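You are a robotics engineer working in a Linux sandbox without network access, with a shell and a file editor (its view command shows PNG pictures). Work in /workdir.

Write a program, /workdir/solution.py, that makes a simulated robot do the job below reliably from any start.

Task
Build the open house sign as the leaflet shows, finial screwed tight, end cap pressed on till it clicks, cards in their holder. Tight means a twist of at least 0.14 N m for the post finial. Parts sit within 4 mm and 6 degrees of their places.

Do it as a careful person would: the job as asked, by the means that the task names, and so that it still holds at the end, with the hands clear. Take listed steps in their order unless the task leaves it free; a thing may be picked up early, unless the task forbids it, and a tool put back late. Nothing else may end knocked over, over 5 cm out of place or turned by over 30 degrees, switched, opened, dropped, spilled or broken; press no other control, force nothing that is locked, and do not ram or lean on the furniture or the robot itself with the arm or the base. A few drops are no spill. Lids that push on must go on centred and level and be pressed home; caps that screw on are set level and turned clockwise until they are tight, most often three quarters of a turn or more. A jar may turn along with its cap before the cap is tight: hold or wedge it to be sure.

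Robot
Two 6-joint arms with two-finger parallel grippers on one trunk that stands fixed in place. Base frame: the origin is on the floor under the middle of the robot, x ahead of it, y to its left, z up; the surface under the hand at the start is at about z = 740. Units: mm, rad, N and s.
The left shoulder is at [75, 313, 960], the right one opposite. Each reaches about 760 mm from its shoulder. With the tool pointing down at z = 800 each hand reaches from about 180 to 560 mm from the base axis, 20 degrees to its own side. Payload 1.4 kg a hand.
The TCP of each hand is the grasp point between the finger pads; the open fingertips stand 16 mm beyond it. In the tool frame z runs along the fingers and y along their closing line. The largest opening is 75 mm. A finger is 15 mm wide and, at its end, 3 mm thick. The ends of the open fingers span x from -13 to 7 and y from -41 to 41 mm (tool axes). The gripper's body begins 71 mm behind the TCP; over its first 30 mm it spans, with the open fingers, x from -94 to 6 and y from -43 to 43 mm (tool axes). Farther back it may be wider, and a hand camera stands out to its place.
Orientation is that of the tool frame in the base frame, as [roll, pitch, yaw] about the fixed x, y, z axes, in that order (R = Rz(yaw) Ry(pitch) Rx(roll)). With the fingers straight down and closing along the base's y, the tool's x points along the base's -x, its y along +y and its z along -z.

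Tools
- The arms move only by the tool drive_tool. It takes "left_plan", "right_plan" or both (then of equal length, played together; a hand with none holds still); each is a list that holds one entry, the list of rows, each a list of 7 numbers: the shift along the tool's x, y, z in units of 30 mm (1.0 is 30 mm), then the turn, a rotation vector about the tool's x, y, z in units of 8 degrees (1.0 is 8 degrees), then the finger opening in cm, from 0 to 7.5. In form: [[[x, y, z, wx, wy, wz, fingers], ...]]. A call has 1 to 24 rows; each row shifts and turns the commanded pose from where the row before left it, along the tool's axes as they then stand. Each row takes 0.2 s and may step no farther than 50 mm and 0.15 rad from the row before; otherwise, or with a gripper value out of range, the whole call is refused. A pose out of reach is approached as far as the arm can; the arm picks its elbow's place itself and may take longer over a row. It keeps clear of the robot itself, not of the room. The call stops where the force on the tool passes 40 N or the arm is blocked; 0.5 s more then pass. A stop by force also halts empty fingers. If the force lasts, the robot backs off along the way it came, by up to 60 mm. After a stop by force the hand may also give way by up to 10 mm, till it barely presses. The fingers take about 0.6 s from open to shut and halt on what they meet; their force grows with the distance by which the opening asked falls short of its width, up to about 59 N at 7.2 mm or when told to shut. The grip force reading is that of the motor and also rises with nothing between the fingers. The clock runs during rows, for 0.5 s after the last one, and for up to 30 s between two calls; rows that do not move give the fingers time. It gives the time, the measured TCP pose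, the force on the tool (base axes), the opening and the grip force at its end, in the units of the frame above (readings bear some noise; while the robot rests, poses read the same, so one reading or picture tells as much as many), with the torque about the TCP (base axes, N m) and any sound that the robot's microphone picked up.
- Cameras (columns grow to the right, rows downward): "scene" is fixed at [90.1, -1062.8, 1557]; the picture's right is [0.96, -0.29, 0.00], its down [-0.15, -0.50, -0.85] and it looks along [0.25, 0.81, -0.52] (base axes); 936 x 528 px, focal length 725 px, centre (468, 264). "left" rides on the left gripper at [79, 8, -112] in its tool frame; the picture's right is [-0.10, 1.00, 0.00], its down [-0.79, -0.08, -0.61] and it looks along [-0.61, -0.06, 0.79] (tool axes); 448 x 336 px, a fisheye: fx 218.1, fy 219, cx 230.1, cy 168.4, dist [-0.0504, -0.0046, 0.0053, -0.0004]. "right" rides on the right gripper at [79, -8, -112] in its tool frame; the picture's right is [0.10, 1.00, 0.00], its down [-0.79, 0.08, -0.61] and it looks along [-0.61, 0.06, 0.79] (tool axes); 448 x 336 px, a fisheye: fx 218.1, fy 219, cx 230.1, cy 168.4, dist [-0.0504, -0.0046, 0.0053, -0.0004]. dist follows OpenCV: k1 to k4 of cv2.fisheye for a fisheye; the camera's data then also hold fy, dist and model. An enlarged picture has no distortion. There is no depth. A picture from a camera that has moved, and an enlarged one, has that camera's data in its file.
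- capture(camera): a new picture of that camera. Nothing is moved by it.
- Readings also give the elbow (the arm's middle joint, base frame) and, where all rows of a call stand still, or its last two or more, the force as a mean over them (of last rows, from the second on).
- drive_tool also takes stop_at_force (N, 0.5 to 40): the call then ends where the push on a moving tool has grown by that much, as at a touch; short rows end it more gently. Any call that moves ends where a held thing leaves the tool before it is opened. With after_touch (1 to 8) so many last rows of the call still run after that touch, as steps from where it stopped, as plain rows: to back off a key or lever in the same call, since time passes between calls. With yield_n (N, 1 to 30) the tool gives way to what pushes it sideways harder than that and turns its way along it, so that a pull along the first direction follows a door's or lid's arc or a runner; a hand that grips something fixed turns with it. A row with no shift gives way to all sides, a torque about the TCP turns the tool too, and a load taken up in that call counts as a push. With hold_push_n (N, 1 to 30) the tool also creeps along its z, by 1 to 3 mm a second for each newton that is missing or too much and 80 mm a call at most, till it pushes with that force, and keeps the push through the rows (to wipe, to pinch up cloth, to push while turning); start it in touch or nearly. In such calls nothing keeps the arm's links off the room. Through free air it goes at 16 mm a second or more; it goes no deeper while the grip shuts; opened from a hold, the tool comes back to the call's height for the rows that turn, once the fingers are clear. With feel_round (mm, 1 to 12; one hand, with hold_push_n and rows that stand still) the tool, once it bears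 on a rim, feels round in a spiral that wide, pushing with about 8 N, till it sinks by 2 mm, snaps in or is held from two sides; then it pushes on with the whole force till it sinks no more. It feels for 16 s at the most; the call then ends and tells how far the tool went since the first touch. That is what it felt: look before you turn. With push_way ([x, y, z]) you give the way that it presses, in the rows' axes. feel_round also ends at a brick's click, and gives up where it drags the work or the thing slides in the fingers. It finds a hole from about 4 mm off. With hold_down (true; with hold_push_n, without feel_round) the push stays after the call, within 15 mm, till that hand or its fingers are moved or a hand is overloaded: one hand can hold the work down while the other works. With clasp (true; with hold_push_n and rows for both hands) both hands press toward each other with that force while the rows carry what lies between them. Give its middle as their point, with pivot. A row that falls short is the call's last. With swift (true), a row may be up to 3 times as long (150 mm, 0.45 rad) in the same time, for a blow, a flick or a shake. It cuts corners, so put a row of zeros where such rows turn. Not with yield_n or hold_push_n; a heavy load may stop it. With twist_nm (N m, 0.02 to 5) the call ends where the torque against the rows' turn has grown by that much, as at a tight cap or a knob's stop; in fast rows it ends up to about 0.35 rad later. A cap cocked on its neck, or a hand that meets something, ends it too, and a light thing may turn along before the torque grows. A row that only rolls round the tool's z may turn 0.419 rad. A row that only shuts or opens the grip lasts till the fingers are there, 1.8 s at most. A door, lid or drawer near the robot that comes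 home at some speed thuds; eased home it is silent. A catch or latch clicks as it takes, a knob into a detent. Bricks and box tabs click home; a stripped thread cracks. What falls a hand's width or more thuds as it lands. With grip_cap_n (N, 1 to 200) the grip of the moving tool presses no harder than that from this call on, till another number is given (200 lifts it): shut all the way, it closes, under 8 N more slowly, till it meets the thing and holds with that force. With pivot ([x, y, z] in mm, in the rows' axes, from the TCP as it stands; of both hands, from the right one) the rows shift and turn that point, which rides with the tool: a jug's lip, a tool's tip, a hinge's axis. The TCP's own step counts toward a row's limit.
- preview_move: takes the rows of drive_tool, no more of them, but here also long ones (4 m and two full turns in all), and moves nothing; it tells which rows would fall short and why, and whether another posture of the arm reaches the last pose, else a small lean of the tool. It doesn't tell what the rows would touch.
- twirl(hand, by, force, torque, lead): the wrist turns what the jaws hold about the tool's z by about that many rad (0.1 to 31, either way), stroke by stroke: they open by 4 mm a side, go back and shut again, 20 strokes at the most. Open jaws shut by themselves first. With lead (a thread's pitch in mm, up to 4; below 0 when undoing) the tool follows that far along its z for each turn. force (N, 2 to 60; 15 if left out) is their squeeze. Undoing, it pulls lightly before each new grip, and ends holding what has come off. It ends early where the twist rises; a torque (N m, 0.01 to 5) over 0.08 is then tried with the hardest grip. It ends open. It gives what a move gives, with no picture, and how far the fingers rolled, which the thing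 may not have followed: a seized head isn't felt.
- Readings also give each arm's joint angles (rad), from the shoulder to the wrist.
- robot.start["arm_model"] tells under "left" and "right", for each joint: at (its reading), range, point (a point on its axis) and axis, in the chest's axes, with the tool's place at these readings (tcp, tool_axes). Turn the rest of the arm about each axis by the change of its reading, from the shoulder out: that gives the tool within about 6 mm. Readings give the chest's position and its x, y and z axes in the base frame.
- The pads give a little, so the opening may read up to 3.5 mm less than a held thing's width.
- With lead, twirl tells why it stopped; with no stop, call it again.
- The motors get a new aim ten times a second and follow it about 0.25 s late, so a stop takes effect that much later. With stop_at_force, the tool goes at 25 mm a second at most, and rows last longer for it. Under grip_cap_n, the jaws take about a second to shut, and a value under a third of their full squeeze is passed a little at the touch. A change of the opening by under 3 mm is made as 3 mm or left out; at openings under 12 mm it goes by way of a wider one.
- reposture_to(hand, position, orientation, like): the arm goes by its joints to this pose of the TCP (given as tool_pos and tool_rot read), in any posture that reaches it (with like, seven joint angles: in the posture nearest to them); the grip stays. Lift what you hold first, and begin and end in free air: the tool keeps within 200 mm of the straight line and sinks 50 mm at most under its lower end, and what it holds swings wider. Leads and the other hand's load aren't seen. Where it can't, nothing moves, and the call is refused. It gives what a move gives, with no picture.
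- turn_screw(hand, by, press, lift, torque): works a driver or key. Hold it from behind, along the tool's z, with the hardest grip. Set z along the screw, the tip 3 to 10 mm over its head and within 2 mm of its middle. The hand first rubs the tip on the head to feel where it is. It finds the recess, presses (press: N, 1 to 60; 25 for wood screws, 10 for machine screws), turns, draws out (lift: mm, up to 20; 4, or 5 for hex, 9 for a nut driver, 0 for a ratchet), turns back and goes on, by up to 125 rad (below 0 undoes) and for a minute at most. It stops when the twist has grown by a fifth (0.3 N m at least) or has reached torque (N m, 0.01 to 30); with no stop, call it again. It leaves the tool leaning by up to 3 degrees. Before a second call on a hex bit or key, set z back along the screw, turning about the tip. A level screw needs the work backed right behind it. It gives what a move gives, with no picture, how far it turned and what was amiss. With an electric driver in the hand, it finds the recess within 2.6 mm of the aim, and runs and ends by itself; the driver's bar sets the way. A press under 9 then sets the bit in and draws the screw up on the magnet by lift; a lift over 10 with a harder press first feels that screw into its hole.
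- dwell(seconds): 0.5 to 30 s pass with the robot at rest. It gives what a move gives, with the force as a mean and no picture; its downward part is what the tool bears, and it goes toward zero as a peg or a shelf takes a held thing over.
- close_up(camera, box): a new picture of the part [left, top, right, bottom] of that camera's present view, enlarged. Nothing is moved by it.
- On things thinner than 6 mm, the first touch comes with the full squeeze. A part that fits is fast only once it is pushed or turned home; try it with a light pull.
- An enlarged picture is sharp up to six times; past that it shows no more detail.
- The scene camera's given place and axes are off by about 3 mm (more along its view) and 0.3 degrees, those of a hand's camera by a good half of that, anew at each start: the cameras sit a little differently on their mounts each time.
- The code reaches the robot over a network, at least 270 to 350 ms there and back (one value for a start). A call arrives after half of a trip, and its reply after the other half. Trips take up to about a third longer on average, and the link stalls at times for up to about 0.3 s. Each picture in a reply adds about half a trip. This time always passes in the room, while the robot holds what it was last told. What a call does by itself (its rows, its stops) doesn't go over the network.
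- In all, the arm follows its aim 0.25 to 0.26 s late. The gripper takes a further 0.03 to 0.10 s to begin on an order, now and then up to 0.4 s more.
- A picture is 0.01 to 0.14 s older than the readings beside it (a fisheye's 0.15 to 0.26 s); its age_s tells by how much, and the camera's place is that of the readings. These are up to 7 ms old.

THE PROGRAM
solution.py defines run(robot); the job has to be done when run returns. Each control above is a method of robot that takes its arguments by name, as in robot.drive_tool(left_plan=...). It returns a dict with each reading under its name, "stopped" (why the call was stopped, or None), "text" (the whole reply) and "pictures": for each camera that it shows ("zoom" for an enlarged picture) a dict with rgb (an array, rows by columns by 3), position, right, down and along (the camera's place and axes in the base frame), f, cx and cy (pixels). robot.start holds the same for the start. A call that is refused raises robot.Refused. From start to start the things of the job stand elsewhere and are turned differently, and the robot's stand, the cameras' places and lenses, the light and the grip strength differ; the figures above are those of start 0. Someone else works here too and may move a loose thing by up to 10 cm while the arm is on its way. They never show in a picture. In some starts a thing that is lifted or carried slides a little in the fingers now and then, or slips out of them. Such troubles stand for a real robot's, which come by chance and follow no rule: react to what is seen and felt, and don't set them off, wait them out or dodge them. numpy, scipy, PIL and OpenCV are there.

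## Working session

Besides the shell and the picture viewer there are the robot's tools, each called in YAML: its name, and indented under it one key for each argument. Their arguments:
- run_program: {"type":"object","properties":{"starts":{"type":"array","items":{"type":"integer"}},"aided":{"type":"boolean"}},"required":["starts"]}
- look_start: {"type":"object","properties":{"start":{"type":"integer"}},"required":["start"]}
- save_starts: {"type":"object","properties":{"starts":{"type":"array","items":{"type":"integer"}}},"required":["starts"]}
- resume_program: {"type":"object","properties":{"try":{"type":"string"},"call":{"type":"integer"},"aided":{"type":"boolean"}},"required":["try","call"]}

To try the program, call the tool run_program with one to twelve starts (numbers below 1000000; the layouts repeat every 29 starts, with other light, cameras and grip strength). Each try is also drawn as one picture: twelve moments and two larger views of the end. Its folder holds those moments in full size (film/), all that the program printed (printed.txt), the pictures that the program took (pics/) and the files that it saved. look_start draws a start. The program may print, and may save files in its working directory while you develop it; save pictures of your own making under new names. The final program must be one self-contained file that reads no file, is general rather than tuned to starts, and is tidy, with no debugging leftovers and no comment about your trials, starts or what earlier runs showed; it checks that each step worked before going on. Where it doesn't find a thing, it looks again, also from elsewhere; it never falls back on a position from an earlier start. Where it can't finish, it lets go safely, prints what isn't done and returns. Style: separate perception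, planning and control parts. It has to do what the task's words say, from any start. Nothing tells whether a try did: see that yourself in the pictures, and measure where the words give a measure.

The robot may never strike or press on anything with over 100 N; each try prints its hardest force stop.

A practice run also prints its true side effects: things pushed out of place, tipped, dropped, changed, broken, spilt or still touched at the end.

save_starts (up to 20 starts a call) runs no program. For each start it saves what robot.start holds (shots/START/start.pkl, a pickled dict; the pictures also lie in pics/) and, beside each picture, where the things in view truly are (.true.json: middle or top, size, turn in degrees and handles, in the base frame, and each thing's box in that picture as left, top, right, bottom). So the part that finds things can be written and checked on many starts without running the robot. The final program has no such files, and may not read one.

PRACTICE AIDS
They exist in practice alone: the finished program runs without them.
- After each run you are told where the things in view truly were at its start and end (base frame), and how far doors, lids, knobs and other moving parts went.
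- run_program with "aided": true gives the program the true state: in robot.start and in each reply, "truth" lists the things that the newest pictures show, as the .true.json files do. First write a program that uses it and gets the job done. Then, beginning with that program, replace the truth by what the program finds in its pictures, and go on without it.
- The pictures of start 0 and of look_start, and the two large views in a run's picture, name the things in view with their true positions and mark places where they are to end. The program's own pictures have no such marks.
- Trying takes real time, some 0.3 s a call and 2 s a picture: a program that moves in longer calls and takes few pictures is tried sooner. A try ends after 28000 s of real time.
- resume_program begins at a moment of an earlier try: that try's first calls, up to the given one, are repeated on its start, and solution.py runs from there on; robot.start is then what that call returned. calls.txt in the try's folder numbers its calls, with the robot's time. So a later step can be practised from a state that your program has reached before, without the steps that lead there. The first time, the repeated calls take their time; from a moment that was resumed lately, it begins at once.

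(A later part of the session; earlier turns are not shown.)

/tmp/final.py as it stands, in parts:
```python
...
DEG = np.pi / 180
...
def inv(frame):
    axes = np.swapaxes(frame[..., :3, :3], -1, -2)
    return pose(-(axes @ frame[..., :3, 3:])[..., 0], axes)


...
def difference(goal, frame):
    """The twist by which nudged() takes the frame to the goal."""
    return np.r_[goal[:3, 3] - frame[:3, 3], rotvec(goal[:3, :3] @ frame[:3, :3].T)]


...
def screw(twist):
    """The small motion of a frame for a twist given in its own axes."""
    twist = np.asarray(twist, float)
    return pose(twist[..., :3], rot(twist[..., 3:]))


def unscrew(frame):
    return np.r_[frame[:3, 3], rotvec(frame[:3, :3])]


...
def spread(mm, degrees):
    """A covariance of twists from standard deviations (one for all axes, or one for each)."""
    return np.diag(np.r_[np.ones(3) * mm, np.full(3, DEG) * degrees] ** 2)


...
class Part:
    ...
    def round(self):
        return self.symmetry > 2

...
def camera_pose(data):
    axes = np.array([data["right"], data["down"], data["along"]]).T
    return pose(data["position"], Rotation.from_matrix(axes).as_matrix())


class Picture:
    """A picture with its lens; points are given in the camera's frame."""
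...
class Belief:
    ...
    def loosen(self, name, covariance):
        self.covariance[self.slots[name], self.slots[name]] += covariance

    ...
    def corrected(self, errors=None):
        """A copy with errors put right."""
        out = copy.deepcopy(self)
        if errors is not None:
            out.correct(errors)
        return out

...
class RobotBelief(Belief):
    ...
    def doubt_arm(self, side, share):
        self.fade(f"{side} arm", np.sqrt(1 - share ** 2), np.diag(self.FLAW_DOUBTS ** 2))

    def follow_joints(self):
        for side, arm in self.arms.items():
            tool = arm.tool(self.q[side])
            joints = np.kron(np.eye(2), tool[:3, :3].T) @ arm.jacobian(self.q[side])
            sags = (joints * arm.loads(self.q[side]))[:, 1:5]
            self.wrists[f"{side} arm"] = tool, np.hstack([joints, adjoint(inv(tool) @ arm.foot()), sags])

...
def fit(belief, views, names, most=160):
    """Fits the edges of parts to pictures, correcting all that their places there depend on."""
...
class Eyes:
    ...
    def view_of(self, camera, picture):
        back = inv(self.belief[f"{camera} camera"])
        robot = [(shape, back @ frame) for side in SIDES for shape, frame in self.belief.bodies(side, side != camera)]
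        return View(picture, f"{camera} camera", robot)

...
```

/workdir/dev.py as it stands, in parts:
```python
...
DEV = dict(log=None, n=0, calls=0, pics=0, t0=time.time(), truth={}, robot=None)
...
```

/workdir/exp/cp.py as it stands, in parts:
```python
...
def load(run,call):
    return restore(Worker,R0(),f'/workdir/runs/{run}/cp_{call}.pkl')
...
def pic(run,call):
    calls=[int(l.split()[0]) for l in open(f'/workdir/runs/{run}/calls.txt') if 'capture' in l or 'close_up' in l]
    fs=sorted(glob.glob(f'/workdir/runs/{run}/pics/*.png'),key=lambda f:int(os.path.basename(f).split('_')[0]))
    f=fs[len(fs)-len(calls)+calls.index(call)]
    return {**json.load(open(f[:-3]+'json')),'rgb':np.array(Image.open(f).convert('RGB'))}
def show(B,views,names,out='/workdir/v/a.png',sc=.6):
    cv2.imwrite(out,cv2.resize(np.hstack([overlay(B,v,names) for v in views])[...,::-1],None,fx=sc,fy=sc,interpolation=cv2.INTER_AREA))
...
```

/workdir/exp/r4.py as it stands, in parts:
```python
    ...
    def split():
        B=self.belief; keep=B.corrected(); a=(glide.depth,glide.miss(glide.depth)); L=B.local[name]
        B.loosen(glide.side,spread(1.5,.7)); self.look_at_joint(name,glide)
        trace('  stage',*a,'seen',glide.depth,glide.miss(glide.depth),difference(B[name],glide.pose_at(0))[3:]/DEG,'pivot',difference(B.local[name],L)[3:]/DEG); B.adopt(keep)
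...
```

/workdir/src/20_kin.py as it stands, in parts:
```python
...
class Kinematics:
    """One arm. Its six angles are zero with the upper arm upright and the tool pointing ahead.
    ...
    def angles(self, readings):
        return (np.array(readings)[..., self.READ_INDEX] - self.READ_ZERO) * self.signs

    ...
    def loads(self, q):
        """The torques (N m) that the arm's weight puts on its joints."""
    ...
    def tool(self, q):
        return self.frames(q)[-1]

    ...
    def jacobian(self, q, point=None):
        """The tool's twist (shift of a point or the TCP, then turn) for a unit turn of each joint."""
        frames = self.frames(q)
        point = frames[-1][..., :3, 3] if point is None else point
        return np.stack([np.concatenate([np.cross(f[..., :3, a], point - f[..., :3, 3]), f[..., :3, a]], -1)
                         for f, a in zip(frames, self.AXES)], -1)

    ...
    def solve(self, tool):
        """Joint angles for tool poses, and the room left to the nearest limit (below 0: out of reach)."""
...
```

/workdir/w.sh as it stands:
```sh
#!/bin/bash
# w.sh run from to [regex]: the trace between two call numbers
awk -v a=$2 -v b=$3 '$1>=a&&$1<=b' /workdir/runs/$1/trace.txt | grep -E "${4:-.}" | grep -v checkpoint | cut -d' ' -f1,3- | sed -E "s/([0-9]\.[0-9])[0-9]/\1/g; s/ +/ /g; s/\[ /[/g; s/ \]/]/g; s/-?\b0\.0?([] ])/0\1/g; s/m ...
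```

View /workdir/v/a.png

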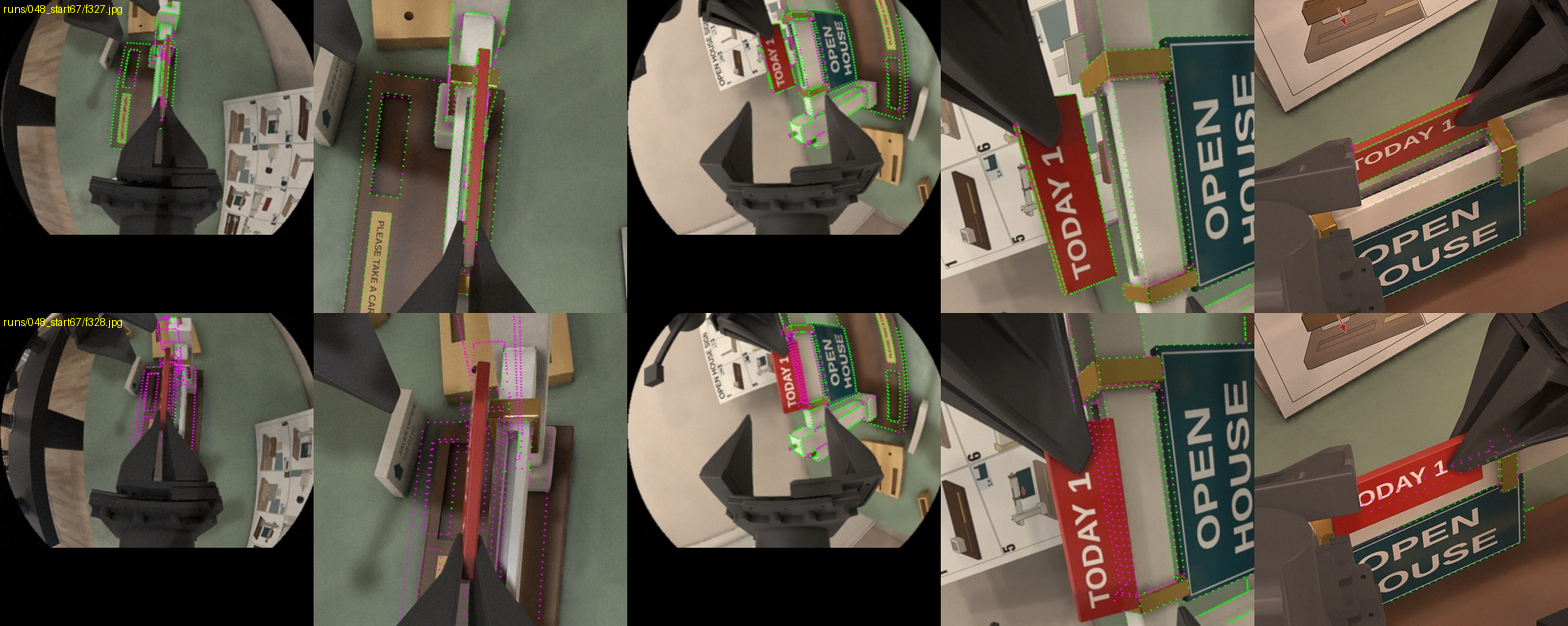

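```bash
cd /workdir && cat >> exp/cp.py <<'E'
def case(run,n):
    w=load(run,min(int(f.split('_')[-1][:-4]) for f in glob.glob(f'/workdir/runs/{run}/cp_*')))
    name,b,vs=pickle.load(open(f'/workdir/runs/{run}/case_{n}.pkl','rb')); views=[]
    for s,f in b.pop('arms').items(): w.belief.arms[s].flaws=f
    vars(w.belief).update(b)
    for c,d in vs:
        p=Picture.__new__(Picture); vars(p).update(d,rgb=cv2.imdecode(d['rgb'],1).astype('f4')); views.append(w.eyes.view_of(c.split()[0],p))
    return w,name,views
E
cat > exp/t71.py <<'E'
from cp import *
S.DEV['quiet']=1; S.trace=lambda *a:print(*a)
run='048_start67'
c=max(k for k in (int(f.split('_')[-1][:-4]) for f in glob.glob(f'/workdir/runs/{run}/cp_*')) if k<880)
w0=load(run,c); print(c,w0.belief.q['right'],w0.belief.arms['right'].flaws[:6]/DEG, w0.belief.arms['right'].loads(w0.belief.q['right']))
w,n,V=case(run,329); B=w.belief; print(B.q['right'],B.arms['right'].loads(B.q['right']))
names=[n,*w.built]
for lab,f in (('plain',lambda t:0),('arm.6',lambda t:t.doubt_arm('right',.6)),('hand',lambda t:t.loosen('right',spread(6,2))),('hand',lambda t:t.loosen('right',spread(12,3)))):
    t=B.corrected(); f(t); s=fit(t,V,names); print(lab,s.expected,s.found,s.weakest,difference(s.belief['right'],B['right'])/(1,1,1,DEG,DEG,DEG))
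a=B.arms['right']; print(np.linalg.solve(a.jacobian(B.q['right']),difference(s.belief['right'],B['right']))/DEG)
E
cd exp && python3 t71.py; sed -n '/def loads/,/^$/p;/def frames/,/^$/p' ../src/20_kin.py; grep -c RECAL ../runs/048*/trace.txt | cut -d: -f2 | tr '\n' ' '
```

```text
873 [ 0.15  0.82 -0.55  0.99  0.68  1.92] [-0.22  0.6  -0.38  3.43  0.62  0.47] [ 0.   11.26  5.41  0.64 -0.24  0.  ]
[ 0.12  1.1  -1.    1.4   0.82  1.91] [ 0.   12.2   5.03  0.36 -0.29  0.  ]
plain 1475.5 0.27766004 0.04136092774573662 [-0.47  0.47  2.01  0.2  -0.09 -0.25]
arm.6 1436.2499 0.4926616 0.12163122579920926 [-13.89   3.61  -4.76  -0.06   0.8    1.09]
hand 1434.45 0.4840124 0.14194333742087306 [-14.2    1.87  -4.98   0.04   0.79   1.03]
hand 1439.4999 0.48202315 0.13912465450508388 [-14.21   1.76  -5.36   0.54   0.68   1.08]
[ 0.25 -6.01 13.23 -5.71  0.63 -1.22]
    def loads(self, q):
        """The torques (N m) that the arm's weight puts on its joints."""
        frames, torques = self.chain(q), np.zeros(q.shape)
        for link, weight, at in self.WEIGHTS:
            centre = (frames[link] @ pose(at))[..., :3, 3]
            for j in range(1, min(link, 4) + 1):
                lever, axis = centre - frames[j][..., :3, 3], frames[j][..., :3, self.AXES[j]]
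                torques[..., j] += weight / 1000 * (lever[..., 0] * axis[..., 1] - lever[..., 1] * axis[..., 0])
        return torques

    def frames(self, q):
        """The frames of the six links and of the tool."""
        q = np.asarray(q, float)
        return self.chain(q + self.play(q))

1 0 0 0 0 0 1 3 1 0 1 1 
```

```bash
cd /workdir/exp && cat > t72.py <<'E'
from cp import *
run='048_start67'
w,n,V=case(run,329); B=w.belief; st=S.DEV['start']; arm=Kinematics('right',st)
mount=inv(arm.tool(arm.angles(st['right_joint angles'])))@camera_pose(st['pictures']['right'])
print((arm.tool(B.q['right'])@mount)[:3,3])
for c in (882,883):
    d=pic(run,c); T=camera_pose(d)@inv(mount); print(c,d['position'],T[:3,3],arm.tool(B.q['right'])[:3,3],arm.solve(T), [k for k in d if k!='rgb'])
print(arm.low,arm.high)
E
python3 t72.py; sed -n '879,888p' ../runs/048_start67/calls.txt | cut -c1-100; sed -n '/^class Kin/,/def loads/p' ../src/20_kin.py | grep -v '^$'; sed -n '/def solve/,/^$/p' ../src/20_kin.py
```

```text
[ 580.5  -116.47 1092.35]
882 [580.7, -116.5, 1092.1] [569.65 -87.64 957.85] [569.23 -87.43 958.17] (array([ 0.12,  1.1 , -1.  ,  1.39,  0.82,  1.91]), np.float64(0.034840838560913134)) ['position', 'right', 'down', 'along', 'f', 'cx', 'cy', 'fy', 'dist', 'model', 'age_s']
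883 [580.7, -116.5, 1092.1] [569.65 -87.64 957.85] [569.23 -87.43 958.17] (array([ 0.12,  1.1 , -1.  ,  1.39,  0.82,  1.91]), np.float64(0.034840838560913134)) ['position', 'right', 'down', 'along', 'f', 'cx', 'cy', 'age_s']
[-2.58 -1.54 -1.13 -1.54 -1.54 -2.06] [3.02 2.06 1.48 1.54 1.54 2.06]
879 1293.0 s drive_tool
880 1294.3 s drive_tool
881 1295.6 s drive_tool
882 1295.9 s capture
883 1296.4 s close_up
884 1297.0 s capture
885 1297.5 s close_up
886 1298.0 s close_up
887 1309.1 s drive_tool
888 1311.6 s drive_tool
class Kinematics:
    """One arm. Its six angles are zero with the upper arm upright and the tool pointing ahead.
    flaws says how the arm differs from its drawing: the offsets of the six joints, the twist of
    its foot, and how far joints 2 to 5 sag for each N m. With no flaws it is the arm as read.
    """
    AXES = (2, 1, 1, 1, 2, 0)
    LINKS = np.array([[0, 0, 0], [20, 0, 0], [0, 0, 264], [245, 0, 60], [74, 0, 0], [0, 0, 0]], float)
    TOOL = pose((166.3, 0, -44), rot(Y * np.pi / 2))
    WEIGHTS = ((1, 14.4, (0, 0, 132)), (2, 9.6, (122, 0, 54)), (3, 4.6, (58, 0, 54)), (4, 3.9, (0, 0, 0)),
               (5, 5.4, (75, 0, 0)))
    STIFFNESS = np.array([400, 400, 400, 17, 17, 17]) * 1000  # N mm for each rad
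    READ_ZERO = np.array([0, 0, np.pi / 2, 0, np.pi / 2, 0])
    READ_INDEX = [0, 1, 3, 4, 5, 6]
    LEAST_FOLD = 0.2
    def __init__(self, side, start):
        model = start["arm_model"][side]
        mirror = -1 if side == "left" else 1
        self.origin = np.array(start["chest position"]) + np.array(model["point"][0]) * (1, 1, 0)
        self.signs = np.array([mirror, 1, 1, 1, -mirror, mirror])
        ends = self.angles(np.transpose(model["range"]))
        self.low, self.high = ends.min(0), ends.max(0)
        self.straight = -np.arctan2(self.LINKS[3, 0], self.LINKS[3, 2])
        self.low[2] = self.straight + self.LEAST_FOLD
        self.flaws = np.zeros(16)
        self.shunned = []  # postures in which the present step has gone wrong
    def angles(self, readings):
        return (np.array(readings)[..., self.READ_INDEX] - self.READ_ZERO) * self.signs
    def foot(self):
        return pose(self.origin) @ screw(self.flaws[6:12])
    def chain(self, angles):
        frame, out = self.foot(), []
        for j, axis in enumerate(self.AXES):
            frame = frame @ pose(self.LINKS[j], axis_turns(axis, angles[..., j]))
            out.append(frame)
        return out + [frame @ self.TOOL]
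    def loads(self, q):
    def solve(self, tool):
        """Joint angles for tool poses, and the room left to the nearest limit (below 0: out of reach)."""
        wrist = inv(self.foot()) @ tool @ inv(self.TOOL)
        at = wrist[..., :3, 3]
        yaw = np.arctan2(at[..., 1], at[..., 0])
        axes = axis_turns(2, -yaw) @ wrist[..., :3, :3]
        pitch = np.arctan2(-axes[..., 2, 0], axes[..., 0, 0])
        bend = np.arcsin(np.clip(axes[..., 1, 0], -1, 1))
        roll = np.arctan2(-axes[..., 1, 2], axes[..., 1, 1])
        out = np.hypot(at[..., 0], at[..., 1]) - self.LINKS[1, 0] - self.LINKS[4, 0] * np.cos(pitch)
        up = at[..., 2] + self.LINKS[4, 0] * np.sin(pitch)
        upper, fore = self.LINKS[2, 2], norm(self.LINKS[3])
        cosine = (out ** 2 + up ** 2 - upper ** 2 - fore ** 2) / (2 * upper * fore)
        fold = np.arccos(np.clip(cosine, -1, np.cos(0.8 * self.LEAST_FOLD)))
        shoulder = np.arctan2(out, up) - np.arctan2(fore * np.sin(fold), upper + fore * np.cos(fold))
        elbow = fold + self.straight
        angles = np.stack([yaw, shoulder, elbow, wrap(pitch - shoulder - elbow), bend, roll], -1)
        q = angles - self.play(angles - self.play(angles))
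        below = q - self.low
        below[..., 2] = np.cos(self.LEAST_FOLD) - cosine
        return q, np.minimum(below, self.high - q).min(-1)
```

```bash
cd /workdir/exp && cat > t73.py <<'E'
from cp import *
run='048_start67'
w,n,V=case(run,329); B=w.belief; names=[n,*w.built]; a=B.arms['right']
print(a.jacobian(B.q['right'])[:3]*DEG)
for j in (3,4,5):
  for d in (-5,-2.5,2.5,5):
    t=B.corrected(); t.arms['right'].flaws[j]+=d*DEG; t.follow_joints(); C=np.zeros((16,16)); C[j,j]=(1.2*DEG)**2; t.loosen('right arm',C); t.loosen('right',spread(1.5,.4))
    s=fit(t,V,names); print(j,d,int(s.expected),round(s.found,2),round(s.weakest,2),(s.belief.arms['right'].flaws-a.flaws)[:6]/DEG)
E
python3 t73.py; sed -n '/def play/,/^$/p' ../src/20_kin.py
```

```text
[[-3.66 -0.04 -2.11 -2.71 -0.19  0.74]
 [ 8.74 -0.04 -0.26 -0.31  1.43 -0.09]
 [-0.07 -8.76 -4.65 -0.29  2.62 -0.18]]
3 -5 1455 0.28 0.04 [-0.01 -0.01  0.01 -5.22 -0.    0.06]
3 -2.5 1486 0.27 0.04 [-0.01  0.   -0.01 -2.4   0.02  0.  ]
3 2.5 1460 0.32 0.06 [ 0.02  0.02 -0.02  2.47 -0.   -0.19]
3 5 1468 0.38 0.08 [ 0.01  0.01  0.    6.25 -0.02  0.02]
4 -5 1322 0.31 0.07 [-0.    0.    0.01  0.   -3.78  0.07]
4 -2.5 1331 0.31 0.07 [-0.    0.    0.    0.01 -3.51  0.07]
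4 2.5 1461 0.29 0.06 [ 0.02 -0.   -0.01  0.02  1.31 -0.02]
4 5 1505 0.29 0.08 [-0.   -0.   -0.   -0.02  6.13 -0.02]
5 -5 1452 0.3 0.06 [ 0.    0.02 -0.02 -0.02 -0.02 -6.32]
5 -2.5 1442 0.28 0.03 [ 0.    0.01 -0.02  0.01  0.03 -2.54]
5 2.5 1497 0.27 0.05 [-0.02 -0.02 -0.01 -0.    0.04  3.17]
5 5 1486 0.27 0.03 [-0.    0.01 -0.03  0.03  0.03  4.74]
    def play(self, q):
        """How far the joints truly are from their readings."""
        return self.flaws[:6] + self.loads(q) * np.r_[0, self.flaws[12:], 0] if self.flaws.any() else 0.0
```

```bash
cd /workdir/exp && cat > t73.py <<'E'
from cp import *
run='048_start67'
w,n,V=case(run,329); B=w.belief; names=[n,*w.built]; a=B.arms['right']
t=B.corrected(); t.loosen('right',spread(6,2)); s=fit(t,V[2:],names); print(s.found,s.weakest,difference(s.belief['right'],B['right'])/(1,1,1,DEG,DEG,DEG))
best=s0=s; r=np.random.default_rng(0); res=[]
for k in range(40):
    t=s0.belief.corrected(); t.local['right']=t.local['right']@screw(r.normal(size=6)*(2,2,2,.06,.06,.06)); t.loosen('right',spread(3,2)); s=fit(t,V,names); res.append((s.found,s.weakest,k,s))
for f,wk,k,s in sorted(res)[-3:]:
    d=difference(s.belief['right'],B['right']); print(f,wk,d/(1,1,1,DEG,DEG,DEG),np.linalg.solve(a.jacobian(B.q['right']),d)/DEG)
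show(s.belief,V,names,sc=.7)
E
python3 t73.py
```

```text
0.547136 0.10749569024050382 [-14.02   1.61  -5.03   0.08   0.78   1.23]
0.51572645 0.08423164934704791 [-12.91   9.1   -4.76   0.78   0.59   1.13] [ 1.02 -5.39 12.02 -6.02  0.86 -0.16]
0.56090045 0.3165882277831307 [-12.74  12.17  -4.26   0.03   0.69   1.16] [ 1.48 -4.85 10.4  -5.22  0.13  0.46]
0.5646893 0.3240440771710955 [-12.72  12.14  -4.24   0.01   0.68   1.14] [ 1.48 -4.88 10.44 -5.25  0.11  0.49]
```

View /workdir/v/a.png

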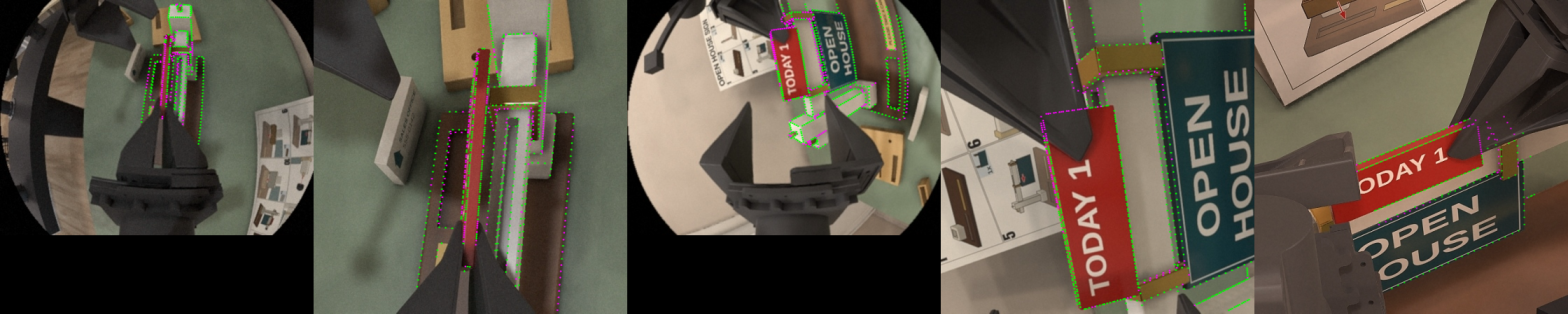

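```bash
cd /workdir/exp && cat > t73.py <<'E'
from cp import *
run='048_start67'
w,n,V=case(run,329); arm=Kinematics('right',S.DEV['start']); st=S.DEV['start']
mount=inv(arm.tool(arm.angles(st['right_joint angles'])))@camera_pose(st['pictures']['right'])
cs=sorted(k for k in (int(f.split('_')[-1][:-4]) for f in glob.glob(f'/workdir/runs/{run}/cp_*')) if 860<k<930)
for lab,B in [(c,load(run,c).belief) for c in cs]+[('case',w.belief)]:
    print(lab,arm.tool(B.q['right'])[:3,3],difference(B['right'],arm.tool(B.q['right']))/(1,1,1,DEG,DEG,DEG),unscrew(B.local['right'])[:3],B['base'][:3,3],B['arm'][:3,3])
for c in (874,882): print(c,(camera_pose(pic(run,c))@inv(mount))[:3,3])
E
python3 t73.py; cd ..; ./w.sh 048_start67 886 920 'true|LAG|RECAL|base' | head -8
```

```text
871 [ 413.94 -119.53 1072.49] [  4.62  -3.13 -15.32  -0.62   4.07   0.08] [ 0.3  -0.33 -0.07] [549.99 -31.   740.  ] [585.65  34.13 924.34]
873 [567.19 -86.47 967.17] [ 2.08 -5.07 -6.   -0.32  4.07 -0.47] [ 0. -0. -0.] [549.99 -31.   740.  ] [585.65  34.13 924.34]
886 [569.23 -87.43 958.17] [ 3.03 -5.75 -3.32 -0.35  3.89 -0.56] [-0.45 -0.2  -0.06] [550.08 -31.05 740.  ] [585.94  33.65 924.29]
915 [565.38 -83.48 978.02] [ 2.26 -6.45 -6.74 -0.16  4.19 -0.56] [-0.66 -0.03 -0.01] [549.53 -30.74 740.  ] [585.88  33.68 924.02]
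920 [565.38 -83.48 978.02] [ 2.2  -6.56 -7.28 -0.19  4.24 -0.58] [-0.94 -0.04  0.11] [550.   -30.84 740.  ] [585.99  33.64 924.12]
case [569.23 -87.43 958.17] [ 3.53 -5.34 -2.9  -0.32  3.89 -0.58] [-0.01 -0.   -0.06] [550.08 -31.05 740.  ] [585.94  33.65 924.29]
874 [567.55 -86.83 967.73]
882 [569.65 -87.64 957.85]
886 #328 base+++++ n951 f37 w9 2.5mm 0.5deg
892 #354 base+++++ n1066 f64 w54 0.8mm 0.1deg
892 SIGN {arm: -0.4/2.5 panel: -1.0/0.3} true po+0 ar-0.3 pa-1.1 ri+1.6z950
897 #357 base+++++ n523 f61 w56 0.1mm 0.0deg
897 #358 base+++++ n71 f54 w46 0.1mm 0.1deg
897 #359 base+++++ n176 f68 w53 0.1mm 0.0deg
920 #372 base+++++ n1149 f69 w65 0.9mm 0.1deg
```

```bash
cd /workdir && du -sh . && du -sh runs/* | sort -h | tail -20 && wc -l src/*
```

```text
3.6G	.
11M	runs/047_start18
11M	runs/047_start19
11M	runs/047_start24
12M	runs/047_start15
12M	runs/047_start27
13M	runs/047_start26
13M	runs/047_start28
13M	runs/047_start45
193M	runs/048_start59
199M	runs/048_start60
200M	runs/048_start61
201M	runs/048_start4
202M	runs/048_start66
218M	runs/048_start64
238M	runs/048_start7
248M	runs/048_start63
263M	runs/048_start27
304M	runs/048_start67
316M	runs/048_start16
719M	runs/048_start58
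   133 src/00_head.py
   206 src/10_shape.py
   162 src/15_parts.py
   161 src/20_kin.py
   217 src/30_view.py
   246 src/35_belief.py
    80 src/37_find.py
   228 src/38_eyes.py
    78 src/50_space.py
   113 src/52_path.py
   515 src/55_grasp.py
   259 src/60_hands.py
   809 src/70_job.py
  3207 total
```

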